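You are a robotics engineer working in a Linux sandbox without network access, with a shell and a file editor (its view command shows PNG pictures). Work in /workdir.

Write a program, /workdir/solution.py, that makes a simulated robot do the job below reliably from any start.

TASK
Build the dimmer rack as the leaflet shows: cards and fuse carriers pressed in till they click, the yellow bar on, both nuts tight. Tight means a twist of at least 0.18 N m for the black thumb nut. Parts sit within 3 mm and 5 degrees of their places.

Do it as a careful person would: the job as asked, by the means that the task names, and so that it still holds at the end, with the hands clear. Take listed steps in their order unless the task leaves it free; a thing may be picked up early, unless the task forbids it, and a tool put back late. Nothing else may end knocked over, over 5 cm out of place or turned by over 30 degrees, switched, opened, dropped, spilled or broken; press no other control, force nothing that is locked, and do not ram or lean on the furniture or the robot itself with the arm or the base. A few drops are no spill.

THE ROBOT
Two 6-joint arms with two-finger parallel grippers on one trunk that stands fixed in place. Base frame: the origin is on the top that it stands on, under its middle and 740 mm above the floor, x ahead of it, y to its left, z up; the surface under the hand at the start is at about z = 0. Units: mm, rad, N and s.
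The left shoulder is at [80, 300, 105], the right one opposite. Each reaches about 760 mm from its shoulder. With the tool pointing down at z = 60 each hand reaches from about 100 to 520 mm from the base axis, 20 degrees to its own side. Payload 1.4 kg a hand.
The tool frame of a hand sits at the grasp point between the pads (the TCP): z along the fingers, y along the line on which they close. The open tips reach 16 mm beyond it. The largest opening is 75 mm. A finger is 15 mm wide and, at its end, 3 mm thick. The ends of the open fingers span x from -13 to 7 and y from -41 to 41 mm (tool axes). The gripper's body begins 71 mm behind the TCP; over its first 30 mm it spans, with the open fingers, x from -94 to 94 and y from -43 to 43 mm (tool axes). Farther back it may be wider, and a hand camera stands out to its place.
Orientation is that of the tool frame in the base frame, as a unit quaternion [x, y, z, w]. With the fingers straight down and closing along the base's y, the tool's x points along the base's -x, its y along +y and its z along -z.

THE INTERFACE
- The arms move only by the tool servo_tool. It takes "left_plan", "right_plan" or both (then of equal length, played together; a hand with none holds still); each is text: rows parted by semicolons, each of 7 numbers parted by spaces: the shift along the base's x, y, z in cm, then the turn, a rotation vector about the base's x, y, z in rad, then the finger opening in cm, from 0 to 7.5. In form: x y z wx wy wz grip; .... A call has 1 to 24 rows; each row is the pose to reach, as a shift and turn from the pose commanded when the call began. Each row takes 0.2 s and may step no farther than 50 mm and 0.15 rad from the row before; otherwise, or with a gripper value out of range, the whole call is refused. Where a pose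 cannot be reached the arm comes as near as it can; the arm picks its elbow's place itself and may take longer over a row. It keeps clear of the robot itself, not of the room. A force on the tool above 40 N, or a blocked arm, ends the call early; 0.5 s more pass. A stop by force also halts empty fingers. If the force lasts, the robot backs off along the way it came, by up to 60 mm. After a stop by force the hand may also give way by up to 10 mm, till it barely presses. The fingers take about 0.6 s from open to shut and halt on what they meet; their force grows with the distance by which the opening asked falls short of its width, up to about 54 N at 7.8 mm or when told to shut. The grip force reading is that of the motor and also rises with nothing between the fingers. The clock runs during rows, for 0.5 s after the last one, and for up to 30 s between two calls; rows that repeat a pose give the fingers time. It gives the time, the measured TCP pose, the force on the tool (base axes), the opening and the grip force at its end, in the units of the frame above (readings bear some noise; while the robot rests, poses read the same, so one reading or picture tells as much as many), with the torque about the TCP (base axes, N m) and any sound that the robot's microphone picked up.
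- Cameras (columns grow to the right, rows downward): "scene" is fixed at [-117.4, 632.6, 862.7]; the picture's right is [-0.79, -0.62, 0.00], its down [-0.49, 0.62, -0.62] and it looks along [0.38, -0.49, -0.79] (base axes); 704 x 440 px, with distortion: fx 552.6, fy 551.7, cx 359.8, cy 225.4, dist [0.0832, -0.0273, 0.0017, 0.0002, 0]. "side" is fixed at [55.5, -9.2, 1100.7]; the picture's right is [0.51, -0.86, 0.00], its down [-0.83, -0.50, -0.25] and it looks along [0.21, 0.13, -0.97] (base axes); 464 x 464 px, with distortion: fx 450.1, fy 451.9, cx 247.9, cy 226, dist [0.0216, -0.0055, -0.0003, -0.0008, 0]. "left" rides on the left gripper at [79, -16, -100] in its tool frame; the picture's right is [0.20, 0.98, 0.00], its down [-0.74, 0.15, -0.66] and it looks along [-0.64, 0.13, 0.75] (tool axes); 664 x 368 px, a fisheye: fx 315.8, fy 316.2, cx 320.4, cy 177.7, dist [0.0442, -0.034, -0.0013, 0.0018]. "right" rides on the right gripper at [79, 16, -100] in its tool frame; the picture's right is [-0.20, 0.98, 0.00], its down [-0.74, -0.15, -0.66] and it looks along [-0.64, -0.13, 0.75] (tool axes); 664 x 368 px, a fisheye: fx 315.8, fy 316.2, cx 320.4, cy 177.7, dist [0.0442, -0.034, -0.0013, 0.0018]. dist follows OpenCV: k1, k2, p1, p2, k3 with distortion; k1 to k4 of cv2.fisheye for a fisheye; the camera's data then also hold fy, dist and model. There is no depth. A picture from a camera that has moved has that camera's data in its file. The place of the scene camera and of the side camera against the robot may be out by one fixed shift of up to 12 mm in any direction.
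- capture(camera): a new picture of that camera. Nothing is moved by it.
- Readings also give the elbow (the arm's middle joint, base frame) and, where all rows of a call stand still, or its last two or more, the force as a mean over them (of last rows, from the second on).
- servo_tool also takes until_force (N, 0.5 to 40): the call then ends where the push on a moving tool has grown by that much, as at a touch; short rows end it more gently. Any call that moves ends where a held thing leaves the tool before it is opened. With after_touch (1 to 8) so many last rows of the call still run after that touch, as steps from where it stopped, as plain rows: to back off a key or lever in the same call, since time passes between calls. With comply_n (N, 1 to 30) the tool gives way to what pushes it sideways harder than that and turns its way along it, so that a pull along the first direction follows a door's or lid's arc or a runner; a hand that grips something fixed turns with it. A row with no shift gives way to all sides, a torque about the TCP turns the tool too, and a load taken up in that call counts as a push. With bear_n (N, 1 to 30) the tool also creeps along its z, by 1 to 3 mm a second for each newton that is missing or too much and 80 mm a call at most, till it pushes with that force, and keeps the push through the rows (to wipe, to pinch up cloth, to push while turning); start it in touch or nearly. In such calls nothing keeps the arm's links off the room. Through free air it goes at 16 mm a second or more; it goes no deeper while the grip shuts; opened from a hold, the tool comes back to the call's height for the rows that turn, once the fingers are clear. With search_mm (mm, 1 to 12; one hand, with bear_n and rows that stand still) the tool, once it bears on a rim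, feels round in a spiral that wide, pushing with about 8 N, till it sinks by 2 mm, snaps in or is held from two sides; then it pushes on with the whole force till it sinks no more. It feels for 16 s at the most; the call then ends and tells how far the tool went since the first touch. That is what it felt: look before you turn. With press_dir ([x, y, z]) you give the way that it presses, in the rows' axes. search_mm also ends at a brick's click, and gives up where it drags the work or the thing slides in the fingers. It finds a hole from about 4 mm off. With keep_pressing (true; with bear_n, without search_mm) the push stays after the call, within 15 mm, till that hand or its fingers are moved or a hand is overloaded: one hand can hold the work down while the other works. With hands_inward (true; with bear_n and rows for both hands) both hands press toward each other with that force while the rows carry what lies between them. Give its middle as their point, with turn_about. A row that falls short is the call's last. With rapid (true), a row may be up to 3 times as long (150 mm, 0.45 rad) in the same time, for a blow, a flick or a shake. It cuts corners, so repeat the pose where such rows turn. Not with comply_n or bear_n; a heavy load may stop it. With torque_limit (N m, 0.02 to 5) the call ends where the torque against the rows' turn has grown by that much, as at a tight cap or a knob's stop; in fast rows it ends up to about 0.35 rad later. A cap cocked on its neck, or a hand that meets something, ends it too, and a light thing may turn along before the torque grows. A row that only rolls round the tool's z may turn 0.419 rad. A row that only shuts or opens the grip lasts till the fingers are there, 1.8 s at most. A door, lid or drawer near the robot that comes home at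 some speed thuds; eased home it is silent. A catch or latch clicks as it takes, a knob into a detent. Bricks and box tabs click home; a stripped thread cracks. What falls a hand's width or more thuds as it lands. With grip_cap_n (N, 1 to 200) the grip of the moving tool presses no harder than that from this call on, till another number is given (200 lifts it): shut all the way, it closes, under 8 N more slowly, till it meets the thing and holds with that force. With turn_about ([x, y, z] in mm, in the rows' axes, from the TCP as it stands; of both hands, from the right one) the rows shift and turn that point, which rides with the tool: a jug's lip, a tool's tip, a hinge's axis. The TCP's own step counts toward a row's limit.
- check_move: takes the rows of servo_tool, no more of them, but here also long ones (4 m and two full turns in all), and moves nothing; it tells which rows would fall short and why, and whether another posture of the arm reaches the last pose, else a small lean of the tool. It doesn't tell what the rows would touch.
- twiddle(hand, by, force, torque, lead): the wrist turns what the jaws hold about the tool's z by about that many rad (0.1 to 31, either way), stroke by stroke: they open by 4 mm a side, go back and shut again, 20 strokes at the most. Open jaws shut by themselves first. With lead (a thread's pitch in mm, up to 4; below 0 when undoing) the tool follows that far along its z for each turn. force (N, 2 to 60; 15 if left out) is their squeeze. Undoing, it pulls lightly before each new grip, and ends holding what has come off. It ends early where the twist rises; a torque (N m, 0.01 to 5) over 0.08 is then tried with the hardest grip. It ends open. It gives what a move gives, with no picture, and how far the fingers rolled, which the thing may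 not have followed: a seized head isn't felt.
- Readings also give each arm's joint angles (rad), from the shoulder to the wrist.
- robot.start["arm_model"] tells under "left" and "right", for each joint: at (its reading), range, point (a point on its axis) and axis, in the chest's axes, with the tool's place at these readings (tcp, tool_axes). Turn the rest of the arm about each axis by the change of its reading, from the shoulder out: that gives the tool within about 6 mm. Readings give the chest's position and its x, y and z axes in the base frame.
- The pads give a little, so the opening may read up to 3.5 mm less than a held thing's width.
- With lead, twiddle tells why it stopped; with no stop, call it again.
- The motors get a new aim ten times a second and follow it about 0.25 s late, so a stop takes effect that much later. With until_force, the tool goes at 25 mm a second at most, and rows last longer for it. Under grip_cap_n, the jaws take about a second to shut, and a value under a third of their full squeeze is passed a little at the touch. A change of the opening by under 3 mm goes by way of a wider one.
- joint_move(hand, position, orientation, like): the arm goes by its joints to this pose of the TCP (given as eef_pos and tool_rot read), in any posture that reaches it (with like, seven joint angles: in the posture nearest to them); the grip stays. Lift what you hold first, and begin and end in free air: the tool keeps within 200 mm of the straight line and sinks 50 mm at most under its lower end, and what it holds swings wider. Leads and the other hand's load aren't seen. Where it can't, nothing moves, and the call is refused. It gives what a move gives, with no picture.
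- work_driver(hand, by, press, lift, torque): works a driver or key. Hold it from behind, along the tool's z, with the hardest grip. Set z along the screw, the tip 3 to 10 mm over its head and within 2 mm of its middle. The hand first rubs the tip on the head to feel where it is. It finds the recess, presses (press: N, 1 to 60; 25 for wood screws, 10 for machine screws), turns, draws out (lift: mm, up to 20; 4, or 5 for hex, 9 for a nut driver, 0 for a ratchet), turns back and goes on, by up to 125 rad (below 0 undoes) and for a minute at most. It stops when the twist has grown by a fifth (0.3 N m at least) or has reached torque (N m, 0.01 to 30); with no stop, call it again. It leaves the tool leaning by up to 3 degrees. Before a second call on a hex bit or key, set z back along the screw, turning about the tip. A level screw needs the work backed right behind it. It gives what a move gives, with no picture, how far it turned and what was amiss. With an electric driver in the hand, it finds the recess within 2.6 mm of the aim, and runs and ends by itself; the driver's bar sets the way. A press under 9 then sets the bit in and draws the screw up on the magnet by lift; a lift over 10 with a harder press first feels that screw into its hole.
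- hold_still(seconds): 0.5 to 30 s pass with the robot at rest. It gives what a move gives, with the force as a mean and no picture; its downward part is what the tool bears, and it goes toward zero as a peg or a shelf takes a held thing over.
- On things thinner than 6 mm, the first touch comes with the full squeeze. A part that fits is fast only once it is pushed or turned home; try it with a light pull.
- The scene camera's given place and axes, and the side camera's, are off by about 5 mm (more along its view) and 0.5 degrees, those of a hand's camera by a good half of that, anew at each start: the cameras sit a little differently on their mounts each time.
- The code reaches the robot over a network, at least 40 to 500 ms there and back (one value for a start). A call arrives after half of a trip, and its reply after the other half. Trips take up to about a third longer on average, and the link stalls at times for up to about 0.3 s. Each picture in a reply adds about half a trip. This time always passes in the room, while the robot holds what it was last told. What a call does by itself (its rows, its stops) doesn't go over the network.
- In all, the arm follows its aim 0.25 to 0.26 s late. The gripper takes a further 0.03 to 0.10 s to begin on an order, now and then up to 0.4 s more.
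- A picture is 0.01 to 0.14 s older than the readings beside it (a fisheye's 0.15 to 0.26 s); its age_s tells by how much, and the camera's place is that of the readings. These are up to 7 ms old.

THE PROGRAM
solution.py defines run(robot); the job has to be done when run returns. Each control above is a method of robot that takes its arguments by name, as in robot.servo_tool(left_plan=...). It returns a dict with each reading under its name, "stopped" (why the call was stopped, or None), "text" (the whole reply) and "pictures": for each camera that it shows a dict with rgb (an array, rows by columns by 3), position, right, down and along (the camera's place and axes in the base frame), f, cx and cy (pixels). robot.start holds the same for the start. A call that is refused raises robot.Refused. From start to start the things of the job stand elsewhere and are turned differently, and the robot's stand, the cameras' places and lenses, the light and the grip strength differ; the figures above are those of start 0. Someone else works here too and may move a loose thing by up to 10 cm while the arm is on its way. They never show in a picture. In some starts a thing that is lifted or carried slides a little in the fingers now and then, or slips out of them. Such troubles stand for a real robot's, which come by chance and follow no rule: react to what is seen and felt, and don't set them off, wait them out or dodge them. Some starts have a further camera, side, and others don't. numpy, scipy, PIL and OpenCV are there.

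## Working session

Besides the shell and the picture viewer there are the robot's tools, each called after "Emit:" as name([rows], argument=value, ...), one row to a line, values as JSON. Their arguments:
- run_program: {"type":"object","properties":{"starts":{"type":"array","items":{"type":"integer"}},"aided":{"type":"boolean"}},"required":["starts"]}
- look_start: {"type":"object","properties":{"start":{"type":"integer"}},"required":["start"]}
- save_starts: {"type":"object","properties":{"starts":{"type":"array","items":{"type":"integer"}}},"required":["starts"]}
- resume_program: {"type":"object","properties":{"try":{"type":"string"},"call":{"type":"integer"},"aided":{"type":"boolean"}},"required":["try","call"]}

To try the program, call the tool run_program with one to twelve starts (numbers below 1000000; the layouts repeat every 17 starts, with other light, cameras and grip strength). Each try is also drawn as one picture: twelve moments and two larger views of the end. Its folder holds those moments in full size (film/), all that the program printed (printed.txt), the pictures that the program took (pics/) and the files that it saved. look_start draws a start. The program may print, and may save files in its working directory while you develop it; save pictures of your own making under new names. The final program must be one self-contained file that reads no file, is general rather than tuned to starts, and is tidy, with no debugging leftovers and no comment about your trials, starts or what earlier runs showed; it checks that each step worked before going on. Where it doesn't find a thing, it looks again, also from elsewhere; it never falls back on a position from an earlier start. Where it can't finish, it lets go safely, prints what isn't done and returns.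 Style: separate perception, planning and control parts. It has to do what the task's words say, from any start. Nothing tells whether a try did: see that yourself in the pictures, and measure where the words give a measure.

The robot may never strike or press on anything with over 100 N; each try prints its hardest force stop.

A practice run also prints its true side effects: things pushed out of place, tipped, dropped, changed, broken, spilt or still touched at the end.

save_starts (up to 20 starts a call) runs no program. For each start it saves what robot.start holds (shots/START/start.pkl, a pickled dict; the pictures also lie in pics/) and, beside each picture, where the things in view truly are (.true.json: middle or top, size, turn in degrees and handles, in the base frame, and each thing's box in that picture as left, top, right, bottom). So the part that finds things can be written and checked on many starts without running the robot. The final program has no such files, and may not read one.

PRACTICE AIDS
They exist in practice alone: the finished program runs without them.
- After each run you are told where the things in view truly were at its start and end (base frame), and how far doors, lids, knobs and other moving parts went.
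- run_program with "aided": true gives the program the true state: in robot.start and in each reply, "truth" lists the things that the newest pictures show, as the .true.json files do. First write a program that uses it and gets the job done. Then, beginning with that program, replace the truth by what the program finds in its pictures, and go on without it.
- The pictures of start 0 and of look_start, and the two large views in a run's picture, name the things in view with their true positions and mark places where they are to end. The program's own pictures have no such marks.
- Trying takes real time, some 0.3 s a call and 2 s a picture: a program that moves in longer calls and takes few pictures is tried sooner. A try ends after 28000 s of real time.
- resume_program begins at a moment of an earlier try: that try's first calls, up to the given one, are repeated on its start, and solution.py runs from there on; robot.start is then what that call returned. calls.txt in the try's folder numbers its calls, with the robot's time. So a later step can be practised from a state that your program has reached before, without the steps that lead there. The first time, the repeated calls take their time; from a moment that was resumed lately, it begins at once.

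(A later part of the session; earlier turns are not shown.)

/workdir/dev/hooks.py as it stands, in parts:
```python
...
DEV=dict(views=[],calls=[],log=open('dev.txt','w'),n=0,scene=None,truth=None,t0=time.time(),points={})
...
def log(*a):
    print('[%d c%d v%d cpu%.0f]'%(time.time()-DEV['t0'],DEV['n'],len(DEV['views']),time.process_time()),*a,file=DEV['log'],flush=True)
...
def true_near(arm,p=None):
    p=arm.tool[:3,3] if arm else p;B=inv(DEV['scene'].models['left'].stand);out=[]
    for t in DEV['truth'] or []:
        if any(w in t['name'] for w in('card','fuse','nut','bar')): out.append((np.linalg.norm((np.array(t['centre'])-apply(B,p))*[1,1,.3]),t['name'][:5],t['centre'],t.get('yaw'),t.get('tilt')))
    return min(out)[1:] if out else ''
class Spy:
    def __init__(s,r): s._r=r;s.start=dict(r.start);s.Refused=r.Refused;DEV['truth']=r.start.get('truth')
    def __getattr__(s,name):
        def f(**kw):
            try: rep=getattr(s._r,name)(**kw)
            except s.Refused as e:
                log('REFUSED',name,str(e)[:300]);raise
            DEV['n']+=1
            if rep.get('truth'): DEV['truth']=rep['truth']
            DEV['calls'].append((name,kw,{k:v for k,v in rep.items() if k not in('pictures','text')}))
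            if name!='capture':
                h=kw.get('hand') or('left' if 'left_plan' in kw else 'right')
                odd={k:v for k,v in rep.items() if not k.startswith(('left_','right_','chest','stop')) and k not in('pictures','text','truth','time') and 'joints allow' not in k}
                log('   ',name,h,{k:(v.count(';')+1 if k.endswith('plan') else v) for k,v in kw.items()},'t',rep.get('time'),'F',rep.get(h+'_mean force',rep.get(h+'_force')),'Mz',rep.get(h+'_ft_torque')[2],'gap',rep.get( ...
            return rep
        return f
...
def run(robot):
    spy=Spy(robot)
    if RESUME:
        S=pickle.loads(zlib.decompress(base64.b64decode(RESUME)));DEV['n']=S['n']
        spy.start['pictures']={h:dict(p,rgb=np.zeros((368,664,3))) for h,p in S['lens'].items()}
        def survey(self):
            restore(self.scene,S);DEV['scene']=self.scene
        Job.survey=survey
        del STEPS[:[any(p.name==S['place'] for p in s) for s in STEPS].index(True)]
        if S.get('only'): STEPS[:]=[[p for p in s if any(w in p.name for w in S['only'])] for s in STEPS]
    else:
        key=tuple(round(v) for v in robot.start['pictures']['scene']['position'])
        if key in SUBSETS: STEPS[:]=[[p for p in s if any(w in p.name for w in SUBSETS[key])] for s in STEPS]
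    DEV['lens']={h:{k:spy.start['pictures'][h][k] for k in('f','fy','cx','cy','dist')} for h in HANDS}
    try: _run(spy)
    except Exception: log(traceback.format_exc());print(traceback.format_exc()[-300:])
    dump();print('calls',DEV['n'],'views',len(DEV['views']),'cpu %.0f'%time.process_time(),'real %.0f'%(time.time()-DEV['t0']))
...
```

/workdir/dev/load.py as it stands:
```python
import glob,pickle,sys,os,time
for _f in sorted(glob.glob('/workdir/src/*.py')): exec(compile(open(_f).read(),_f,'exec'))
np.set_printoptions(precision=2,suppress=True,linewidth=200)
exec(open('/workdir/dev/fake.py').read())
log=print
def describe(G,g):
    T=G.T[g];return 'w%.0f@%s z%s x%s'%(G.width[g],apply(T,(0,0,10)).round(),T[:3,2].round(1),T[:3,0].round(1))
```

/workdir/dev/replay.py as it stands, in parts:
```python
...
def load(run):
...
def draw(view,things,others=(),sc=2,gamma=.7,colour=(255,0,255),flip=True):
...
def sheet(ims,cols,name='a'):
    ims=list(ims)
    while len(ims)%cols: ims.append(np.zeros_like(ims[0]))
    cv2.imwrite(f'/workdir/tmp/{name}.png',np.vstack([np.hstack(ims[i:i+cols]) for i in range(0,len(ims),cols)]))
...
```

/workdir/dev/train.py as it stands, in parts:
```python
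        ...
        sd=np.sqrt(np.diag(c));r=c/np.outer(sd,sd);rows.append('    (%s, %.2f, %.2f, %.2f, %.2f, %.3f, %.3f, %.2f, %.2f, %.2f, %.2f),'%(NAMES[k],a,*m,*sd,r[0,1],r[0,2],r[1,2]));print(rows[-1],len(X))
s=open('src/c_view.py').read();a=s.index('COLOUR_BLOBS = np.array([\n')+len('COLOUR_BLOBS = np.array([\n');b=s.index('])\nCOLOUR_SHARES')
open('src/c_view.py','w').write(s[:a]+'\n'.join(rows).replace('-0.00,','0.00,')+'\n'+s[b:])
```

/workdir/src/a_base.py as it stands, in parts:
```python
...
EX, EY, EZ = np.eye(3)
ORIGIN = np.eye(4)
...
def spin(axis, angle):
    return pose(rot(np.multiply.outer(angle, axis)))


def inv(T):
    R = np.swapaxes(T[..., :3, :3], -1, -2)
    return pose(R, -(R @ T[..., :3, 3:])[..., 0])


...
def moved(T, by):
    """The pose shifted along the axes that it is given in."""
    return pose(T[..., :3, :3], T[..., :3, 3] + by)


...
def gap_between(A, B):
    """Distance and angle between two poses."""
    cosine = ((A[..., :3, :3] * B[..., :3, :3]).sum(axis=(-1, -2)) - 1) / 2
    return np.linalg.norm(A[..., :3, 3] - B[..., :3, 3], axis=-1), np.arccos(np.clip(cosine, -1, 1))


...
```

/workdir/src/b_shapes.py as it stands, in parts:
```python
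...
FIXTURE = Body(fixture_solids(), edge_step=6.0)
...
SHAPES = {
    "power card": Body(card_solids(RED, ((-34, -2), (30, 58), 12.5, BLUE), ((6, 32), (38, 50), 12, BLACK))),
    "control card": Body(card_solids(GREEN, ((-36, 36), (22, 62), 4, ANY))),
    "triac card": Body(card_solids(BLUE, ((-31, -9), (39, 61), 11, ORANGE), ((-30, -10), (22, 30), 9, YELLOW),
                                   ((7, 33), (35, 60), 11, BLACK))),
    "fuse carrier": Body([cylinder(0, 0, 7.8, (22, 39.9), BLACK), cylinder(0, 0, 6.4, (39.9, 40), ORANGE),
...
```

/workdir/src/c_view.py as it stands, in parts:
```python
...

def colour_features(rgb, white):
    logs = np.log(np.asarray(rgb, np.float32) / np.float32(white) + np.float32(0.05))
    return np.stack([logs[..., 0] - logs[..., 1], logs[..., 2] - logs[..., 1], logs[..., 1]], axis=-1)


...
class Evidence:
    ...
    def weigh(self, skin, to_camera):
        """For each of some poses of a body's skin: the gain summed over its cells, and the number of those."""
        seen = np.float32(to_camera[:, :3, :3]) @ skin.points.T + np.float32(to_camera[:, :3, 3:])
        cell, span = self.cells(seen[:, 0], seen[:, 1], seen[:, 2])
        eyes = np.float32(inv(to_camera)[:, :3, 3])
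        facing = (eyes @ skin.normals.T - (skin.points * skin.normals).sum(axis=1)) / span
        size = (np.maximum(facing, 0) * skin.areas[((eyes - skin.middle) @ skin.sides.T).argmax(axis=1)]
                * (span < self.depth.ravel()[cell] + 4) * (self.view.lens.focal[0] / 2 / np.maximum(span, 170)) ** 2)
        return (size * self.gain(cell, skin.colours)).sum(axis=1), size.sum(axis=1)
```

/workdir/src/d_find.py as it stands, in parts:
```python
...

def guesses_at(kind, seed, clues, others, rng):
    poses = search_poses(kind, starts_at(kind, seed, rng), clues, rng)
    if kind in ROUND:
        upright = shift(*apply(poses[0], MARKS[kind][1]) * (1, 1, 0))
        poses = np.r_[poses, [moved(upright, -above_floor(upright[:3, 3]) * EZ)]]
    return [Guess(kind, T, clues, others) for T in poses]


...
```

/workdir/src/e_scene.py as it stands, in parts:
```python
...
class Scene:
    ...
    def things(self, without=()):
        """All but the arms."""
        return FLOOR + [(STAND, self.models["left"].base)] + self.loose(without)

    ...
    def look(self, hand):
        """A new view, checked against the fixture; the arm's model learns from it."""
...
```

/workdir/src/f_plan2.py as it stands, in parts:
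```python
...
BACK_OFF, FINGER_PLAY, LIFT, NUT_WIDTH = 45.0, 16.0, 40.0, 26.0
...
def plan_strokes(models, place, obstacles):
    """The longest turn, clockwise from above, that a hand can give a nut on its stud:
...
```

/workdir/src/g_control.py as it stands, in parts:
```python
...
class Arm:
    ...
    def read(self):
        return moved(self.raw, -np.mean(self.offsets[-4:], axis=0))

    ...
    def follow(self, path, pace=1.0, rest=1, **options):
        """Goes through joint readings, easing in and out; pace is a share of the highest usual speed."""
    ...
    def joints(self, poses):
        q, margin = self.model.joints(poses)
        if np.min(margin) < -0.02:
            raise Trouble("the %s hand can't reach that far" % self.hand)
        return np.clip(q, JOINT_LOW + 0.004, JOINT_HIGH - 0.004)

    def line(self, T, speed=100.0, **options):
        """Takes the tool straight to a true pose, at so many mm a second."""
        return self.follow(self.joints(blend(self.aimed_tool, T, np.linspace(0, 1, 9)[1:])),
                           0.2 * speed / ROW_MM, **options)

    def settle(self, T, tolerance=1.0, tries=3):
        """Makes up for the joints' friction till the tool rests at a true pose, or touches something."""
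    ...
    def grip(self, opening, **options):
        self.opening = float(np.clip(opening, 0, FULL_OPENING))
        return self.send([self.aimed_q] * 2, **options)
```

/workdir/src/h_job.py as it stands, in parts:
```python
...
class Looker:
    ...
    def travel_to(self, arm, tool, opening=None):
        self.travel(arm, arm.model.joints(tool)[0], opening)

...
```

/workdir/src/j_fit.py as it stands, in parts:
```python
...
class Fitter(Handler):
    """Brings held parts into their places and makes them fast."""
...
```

View /workdir/tmp/a.png

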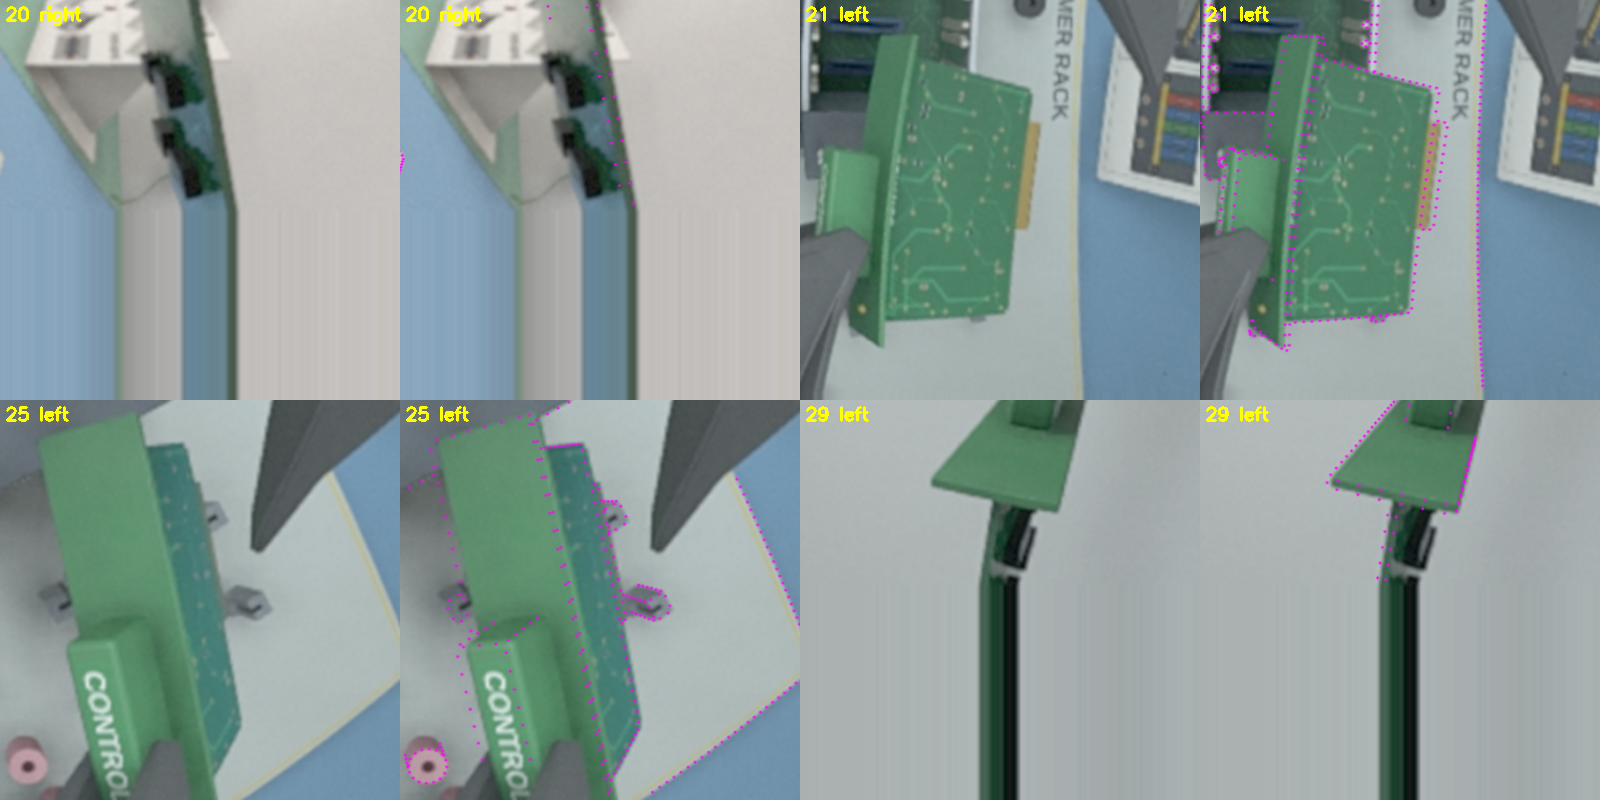

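```bash
cd /workdir; cat > tmp/v3.py <<'E'
exec(open('/workdir/dev/replay.py').read())
run=sys.argv[1];nums=[int(a) for a in sys.argv[2:]]
sc,views,D=load(run);ims=[]
for n in nums:
    v=views[n];v.camera=v.camera0
    th=[(SHAPES[a],T) for a,T in v.parts]
    ims.append(draw(v,th+[(FIXTURE,ORIGIN)],sc=1 if len(nums)>4 else 1.25,gamma=.7))
sheet(ims,2 if len(nums)<5 else 3)
E
python3 tmp/v3.py 018_start0 18 19 20 24
```

```text
(no output)
```

View /workdir/tmp/a.png

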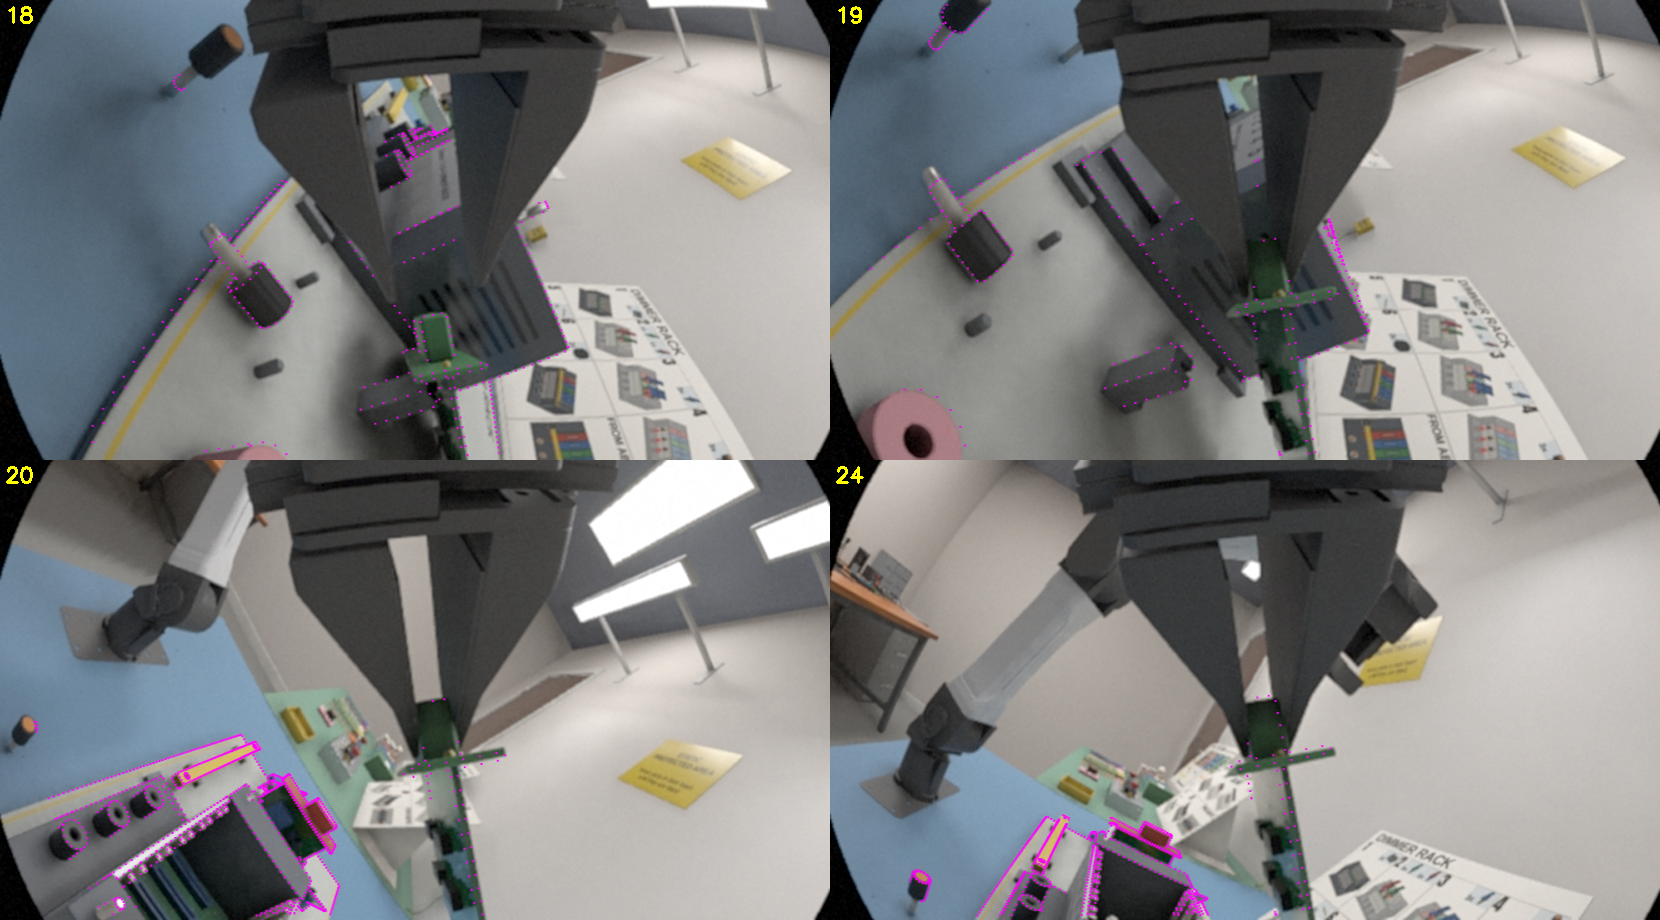

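```bash
cd /workdir; cat dev/build.py; python3 - <<'E'
import re
p='dev/hooks.py';s=open(p).read()
s=s.replace("        def f(**kw):\n","        def f(**kw):\n            if time.time()-DEV['t0']>LIMIT: raise TimeUp()\n")
s=s.replace("class Spy:","LIMIT=globals().get('LIMIT',1500)\nclass TimeUp(BaseException): pass\nclass Spy:")
s=s.replace("    except Exception: log(","    except TimeUp: log('TIME UP');print('TIME UP')\n    except Exception: log(")
open(p,'w').write(s)
p='src/c_view.py';s=open(p).read()
s=s.replace("size = (np.maximum(facing, 0) * skin.areas","size = (np.maximum(facing - GRAZING, 0) / (1 - GRAZING) * skin.areas")
s=s.replace("\n\n\ndef colour_features","\nGRAZING = 0.12  # Faces seen this flat mirror the room.\n\n\ndef colour_features")
open(p,'w').write(s)
p='src/d_find.py';s=open(p).read()
s=s.replace("""def guesses_at(kind, seed, clues, others, rng):
""","""def guesses_at(kind, seed, clues, others, rng):
    if not clues:
        return []
""")
open(p,'w').write(s)
E
cat > dev/x_nut.py <<'E'
def screw(self, part):
    scene, place = self.scene, part.place
    hand, tools = plan_strokes(scene.models, place, scene.things([part]))
    arm, height, middle = self.arms[hand], 0.0, len(tools) // 2
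    self.travel_to(arm, moved(tools[middle], (height + place.back) * EZ), NUT_WIDTH + FINGER_PLAY)
    scene.look(hand)
    arm.line(moved(tools[middle], height * EZ), 30.0, until_force=12)
    for cap in (25,35,45,200):
        arm.follow(arm.joints(moved(tools[middle-3:middle-2], height * EZ)))
        arm.settle(tools[middle-3], 1.0, 3)
        arm.grip(0.0, grip_cap_n=cap)
        log('X cap',cap,'gap',arm.gap,arm.torque,true_near(arm))
        for k in range(1,9):
            arm.follow(arm.joints(moved(spin(EZ,0.0)@place.T@spin(EZ,-0.05*k)@inv(place.T)@tools[middle-3:middle-2],-1*EZ)),0.2,rest=2)
            log('X',k,'angle %.1f'%np.degrees(gap_between(tools[middle-3],arm.tool)[1]),'gap',arm.gap,arm.torque,arm.force,true_near(arm))
        arm.grip(NUT_WIDTH + FINGER_PLAY, grip_cap_n=200)
        log('X open',arm.torque,true_near(arm))
    arm.line(moved(arm.aimed_tool, place.back * EZ), 40.0)
    raise TimeUp()
Fitter.screw=screw
E
python3 dev/build.py hooks x_nut 018_start2@206; grep -n "CHECKPOINT" runs/018_start2/dev.txt | head -8
```

```text
# build.py [hooks] [extra ...] [START=word,word ...] [RUN@CALL[=word,word]]
import glob,sys,pickle,base64,zlib
src=''.join(open(f).read() for f in sorted(glob.glob('/workdir/src/*.py')))
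if len(sys.argv)==1: src=''.join(l for l in src.splitlines(True) if '# DEV' not in l)
subsets={}
for a in sys.argv[1:]:
    if '@' in a:
        a,_,only=a.partition('=');run,n=a.split('@');S=pickle.load(open(f'/workdir/runs/{run}/dev.pkl','rb'))['points'][int(n)];S['n']=int(n);S['only']=only and only.split(',')
        src+='\nRESUME=%r\n'%base64.b64encode(zlib.compress(pickle.dumps(S)))
    elif '=' in a:
        s,w=a.split('=');st=pickle.load(open(f'/workdir/shots/{s}/start.pkl','rb'));subsets[tuple(round(v) for v in st['pictures']['scene']['position'])]=w.split(',')
if subsets: src+='\nSUBSETS=%r\n'%subsets
for a in sys.argv[1:]:
    if '@' not in a and '=' not in a: src+='\n\n'+open(f'/workdir/dev/{a}.py').read()
open('/workdir/solution.py','w').write(src)
compile(src,'solution.py','exec');print(len(src.splitlines()),'lines')
2416 lines
56:[162 c50 v18 cpu26] CHECKPOINT the bar
75:[189 c59 v20 cpu27] CHECKPOINT the bar
112:[260 c81 v28 cpu29] CHECKPOINT nut 1
137:[278 c94 v30 cpu30] CHECKPOINT nut 1
170:[342 c113 v40 cpu34] CHECKPOINT nut 1
314:[745 c206 v42 cpu35] CHECKPOINT nut 1
376:[912 c246 v44 cpu36] CHECKPOINT nut 1
441:[1060 c289 v46 cpu37] CHECKPOINT nut 1
```

Emit:
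resume_program(try="018_start2", call=206, aided=true)

```text
start 2: the program ran to its end; ended at 685 s after 57 calls; force stops 0; side effects: none; picture: runs/019_start2/film.png
truly, at the start (base frame, mm): locking bar middle [255.0, 267.0, 23.0], turned -90.0 degrees; power card middle [216.0, 77.0, 31.0], turned -22.0 degrees; triac card middle [407.0, 346.0, 37.0], turned -85.0 degrees; control card middle [207.0, -129.0, 18.0], turned 16.0 degrees; triac card middle [472.0, -183.0, 20.0], turned -164.0 degrees; triac card middle [516.0, 230.0, 19.0], turned 129.0 degrees; fuse carrier middle [285.0, -377.0, 20.0], turned 73.0 degrees; fuse carrier middle [290.0, -426.0, 20.0], turned 15.0 degrees; fuse carrier middle [341.0, -385.0, 20.0], turned -118.0 degrees; black thumb nut middle [454.0, 105.0, 16.0], turned -25.0 degrees; black thumb nut middle [287.0, -139.0, 16.0], turned 27.0 degrees; dimmer rack case middle [325.0, 15.0, 66.0], turned -90.0 degrees; rack kitting board middle [375.0, 15.0, 22.0], turned -90.0 degrees; leaflet middle [668.0, 88.0, 133.0], turned -86.0 degrees; scrap tray middle [245.0, 695.0, 13.0], turned -92.0 degrees
truly, at the end (base frame, mm): locking bar middle [307.0, 16.0, 108.0], turned -90.0 degrees; power card middle [214.0, 78.0, 30.0], turned -20.0 degrees; triac card middle [407.0, 346.0, 37.0], turned -83.0 degrees; control card middle [207.0, -130.0, 18.0], turned 16.0 degrees; triac card middle [473.0, -182.0, 20.0], turned -164.0 degrees; triac card middle [516.0, 230.0, 19.0], turned 136.0 degrees; fuse carrier middle [285.0, -377.0, 20.0], turned 73.0 degrees; fuse carrier middle [290.0, -426.0, 20.0], turned 15.0 degrees; fuse carrier middle [341.0, -385.0, 20.0], turned -118.0 degrees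; black thumb nut middle [307.0, 120.0, 121.0], turned -172.0 degrees; black thumb nut middle [287.0, -139.0, 16.0], turned 27.0 degrees; dimmer rack case middle [325.0, 16.0, 66.0], turned -90.0 degrees; rack kitting board middle [375.0, 15.0, 22.0], turned -90.0 degrees; leaflet middle [668.0, 88.0, 133.0], turned -86.0 degrees
TIME UP
calls 263 views 1 cpu 3 real 874
```

```bash
cd /workdir; grep '\] X\|heard' runs/019_start2/dev.txt | cut -c1-200; head -3 runs/019_start2/dev.txt | cut -c1-200
```

```text
[737 c214 v1 cpu3] X cap 25 gap 24.1 [ 0.   -0.03  0.09] ('black', [307.0, 119.0, 121.0], -149.0, 0)
[740 c215 v1 cpu3] X 1 angle 0.5 gap 24.1 [ 0.13 -0.02  0.21] [ 0.87 -0.89  1.39] ('black', [307.0, 119.0, 121.0], -149.0, 0)
[742 c216 v1 cpu3] X 2 angle 3.2 gap 24.4 [0.05 0.08 0.19] [ 1.42 -1.05  1.62] ('black', [307.0, 119.0, 121.0], -150.0, 0)
[744 c217 v1 cpu3] X 3 angle 6.3 gap 24.4 [0.11 0.03 0.17] [ 0.16 -1.38  0.17] ('black', [307.0, 119.0, 121.0], -150.0, 0)
[746 c218 v1 cpu3] X 4 angle 8.9 gap 24.4 [0.   0.06 0.17] [-0.63 -0.3   0.03] ('black', [307.0, 120.0, 121.0], -150.0, 0)
[748 c219 v1 cpu3] X 5 angle 12.2 gap 24.6 [0.09 0.01 0.25] [-0.08 -0.66  1.01] ('black', [307.0, 120.0, 121.0], -150.0, 0)
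[750 c220 v1 cpu3] X 6 angle 14.7 gap 24.6 [ 0.09 -0.01  0.15] [ 0.65 -1.68  1.58] ('black', [307.0, 120.0, 121.0], -151.0, 0)
[752 c221 v1 cpu3] X 7 angle 18.1 gap 24.4 [0.02 0.01 0.09] [-0.98 -0.6  -0.2 ] ('black', [307.0, 120.0, 121.0], -151.0, 0)
[754 c222 v1 cpu3] X 8 angle 21.2 gap 24.4 [-0.01  0.08  0.1 ] [ 0.19 -0.4   0.24] ('black', [307.0, 120.0, 121.0], -151.0, 0)
[756 c223 v1 cpu3] X open [-0.01  0.03  0.04] ('black', [307.0, 120.0, 121.0], -151.0, 0)
[761 c228 v1 cpu3] X cap 35 gap 24.1 [ 0.06 -0.04  0.07] ('black', [307.0, 120.0, 121.0], -151.0, 0)
[763 c229 v1 cpu3] X 1 angle 0.5 gap 24.1 [0.01 0.05 0.13] [ 0.48 -1.39  0.57] ('black', [307.0, 120.0, 121.0], -151.0, 0)
[766 c230 v1 cpu3] X 2 angle 2.6 gap 24.1 [-0.09  0.09  0.35] [ 1.05 -1.55  1.3 ] ('black', [307.0, 120.0, 121.0], -152.0, 0)
[769 c231 v1 cpu3] X 3 angle 5.3 gap 24.1 [-0.09  0.1   0.33] [ 0.4  -0.93  1.37] ('black', [307.0, 120.0, 121.0], -153.0, 0)
[773 c232 v1 cpu3] X 4 angle 8.0 gap 24.4 [0.   0.1  0.33] [-0.26 -1.16 -0.03] ('black', [307.0, 120.0, 121.0], -155.0, 0)
[777 c233 v1 cpu3] X 5 angle 10.7 gap 24.4 [0.24 0.   0.36] [-0.34 -0.93 -0.14] ('black', [307.0, 120.0, 121.0], -156.0, 0)
[780 c234 v1 cpu3] X 6 angle 13.8 gap 24.4 [-0.06  0.13  0.34] [ 0.74 -1.42  0.61] ('black', [307.0, 120.0, 121.0], -156.0, 0)
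[783 c235 v1 cpu3] X 7 angle 16.6 gap 24.4 [ 0.22 -0.08  0.26] [ 0.02 -1.1   0.72] ('black', [307.0, 120.0, 121.0], -157.0, 0)
[787 c236 v1 cpu3] X 8 angle 19.5 gap 24.4 [ 0.12 -0.16  0.26] [-0.1  -1.85  0.34] ('black', [307.0, 120.0, 121.0], -157.0, 0)
[788 c237 v1 cpu3] X open [-0.01  0.05  0.02] ('black', [307.0, 120.0, 121.0], -157.0, 0)
[793 c239 v1 cpu3] X cap 45 gap 24.1 [ 0.36  0.07 -0.01] ('black', [307.0, 120.0, 121.0], -157.0, 0)
[797 c240 v1 cpu3] X 1 angle 0.8 gap 24.1 [-0.16 -0.05  0.19] [-0.14 -0.69  0.1 ] ('black', [307.0, 120.0, 121.0], -157.0, 0)
[801 c241 v1 cpu3] X 2 angle 2.8 gap 23.8 [ 0.13 -0.01  0.19] [ 0.86 -1.57  0.33] ('black', [307.0, 120.0, 121.0], -157.0, 0)
[804 c242 v1 cpu3] X 3 angle 5.6 gap 23.8 [ 0.16 -0.02  0.2 ] [ 0.28 -1.71  0.3 ] ('black', [307.0, 120.0, 121.0], -158.0, 0)
[807 c243 v1 cpu3] X 4 angle 7.8 gap 24.1 [0.1  0.19 0.37] [ 1.38 -1.59  0.9 ] ('black', [307.0, 120.0, 121.0], -158.0, 0)
[812 c244 v1 cpu3] X 5 angle 10.1 gap 24.1 [ 0.32 -0.19  0.39] [ 0.1  -1.97  0.11] ('black', [307.0, 120.0, 121.0], -160.0, 0)
[816 c245 v1 cpu3] X 6 angle 12.9 gap 24.1 [ 0.16 -0.17  0.41] [-0.91 -1.23  0.14] ('black', [307.0, 120.0, 121.0], -162.0, 0)
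[820 c246 v1 cpu3] X 7 angle 15.5 gap 24.1 [ 0.36 -0.08  0.44] [ 1.   -1.74  1.15] ('black', [307.0, 120.0, 121.0], -164.0, 0)
[824 c247 v1 cpu3] X 8 angle 18.2 gap 24.1 [ 0.4  -0.25  0.46] [ 0.04 -1.21  0.79] ('black', [307.0, 120.0, 121.0], -167.0, 0)
[826 c248 v1 cpu3] X open [-0.01  0.    0.04] ('black', [307.0, 120.0, 121.0], -167.0, 0)
[835 c253 v1 cpu3] X cap 200 gap 24.4 [ 0.04  0.   -0.02] ('black', [307.0, 120.0, 121.0], -167.0, 0)
[838 c254 v1 cpu3] X 1 angle 0.3 gap 24.4 [-0.21  0.07  0.23] [-0.59  0.26  0.42] ('black', [307.0, 120.0, 121.0], -167.0, 0)
[842 c255 v1 cpu3] X 2 angle 1.1 gap 24.4 [0.03 0.22 0.43] [ 0.74 -1.48  0.71] ('black', [307.0, 120.0, 121.0], -167.0, 0)
[846 c256 v1 cpu3] X 3 angle 3.6 gap 24.4 [ 0.04 -0.1   0.52] [-1.24 -0.3   0.12] ('black', [307.0, 120.0, 121.0], -169.0, 0)
[850 c257 v1 cpu3] X 4 angle 6.6 gap 24.4 [0.34 0.06 0.5 ] [ 0.36 -1.58  0.24] ('black', [307.0, 120.0, 121.0], -170.0, 0)
[854 c258 v1 cpu3] X 5 angle 9.9 gap 24.1 [0.08 0.1  0.45] [ 0.39 -1.09  1.21] ('black', [307.0, 120.0, 121.0], -171.0, 0)
[859 c259 v1 cpu3] X 6 angle 13.0 gap 24.1 [ 0.2  -0.01  0.41] [ 0.16 -1.08  1.3 ] ('black', [307.0, 120.0, 121.0], -171.0, 0)
[863 c260 v1 cpu3] X 7 angle 16.4 gap 23.8 [-0.14  0.01  0.43] [ 0.86 -1.55  1.75] ('black', [307.0, 120.0, 121.0], -172.0, 0)
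[868 c261 v1 cpu3] X 8 angle 19.1 gap 23.8 [ 0.38 -0.07  0.39] [ 0.52 -1.03  1.31] ('black', [307.0, 120.0, 121.0], -172.0, 0)
[872 c262 v1 cpu3] X open [-0.01  0.    0.03] ('black', [307.0, 120.0, 121.0], -172.0, 0)
[728 c206 v0 cpu2] CHECKPOINT nut 1
[729 c207 v0 cpu3]     servo_tool left {'left_plan': 4} t 593.9 F [-0.7, 0.57, -0.4] Mz 0.01 gap 41.7 0.2  
[730 c208 v1 cpu3]       look left share 0.84 off [ 0.23  0.34  0.4   0.01 -0.04 -0.15]
```

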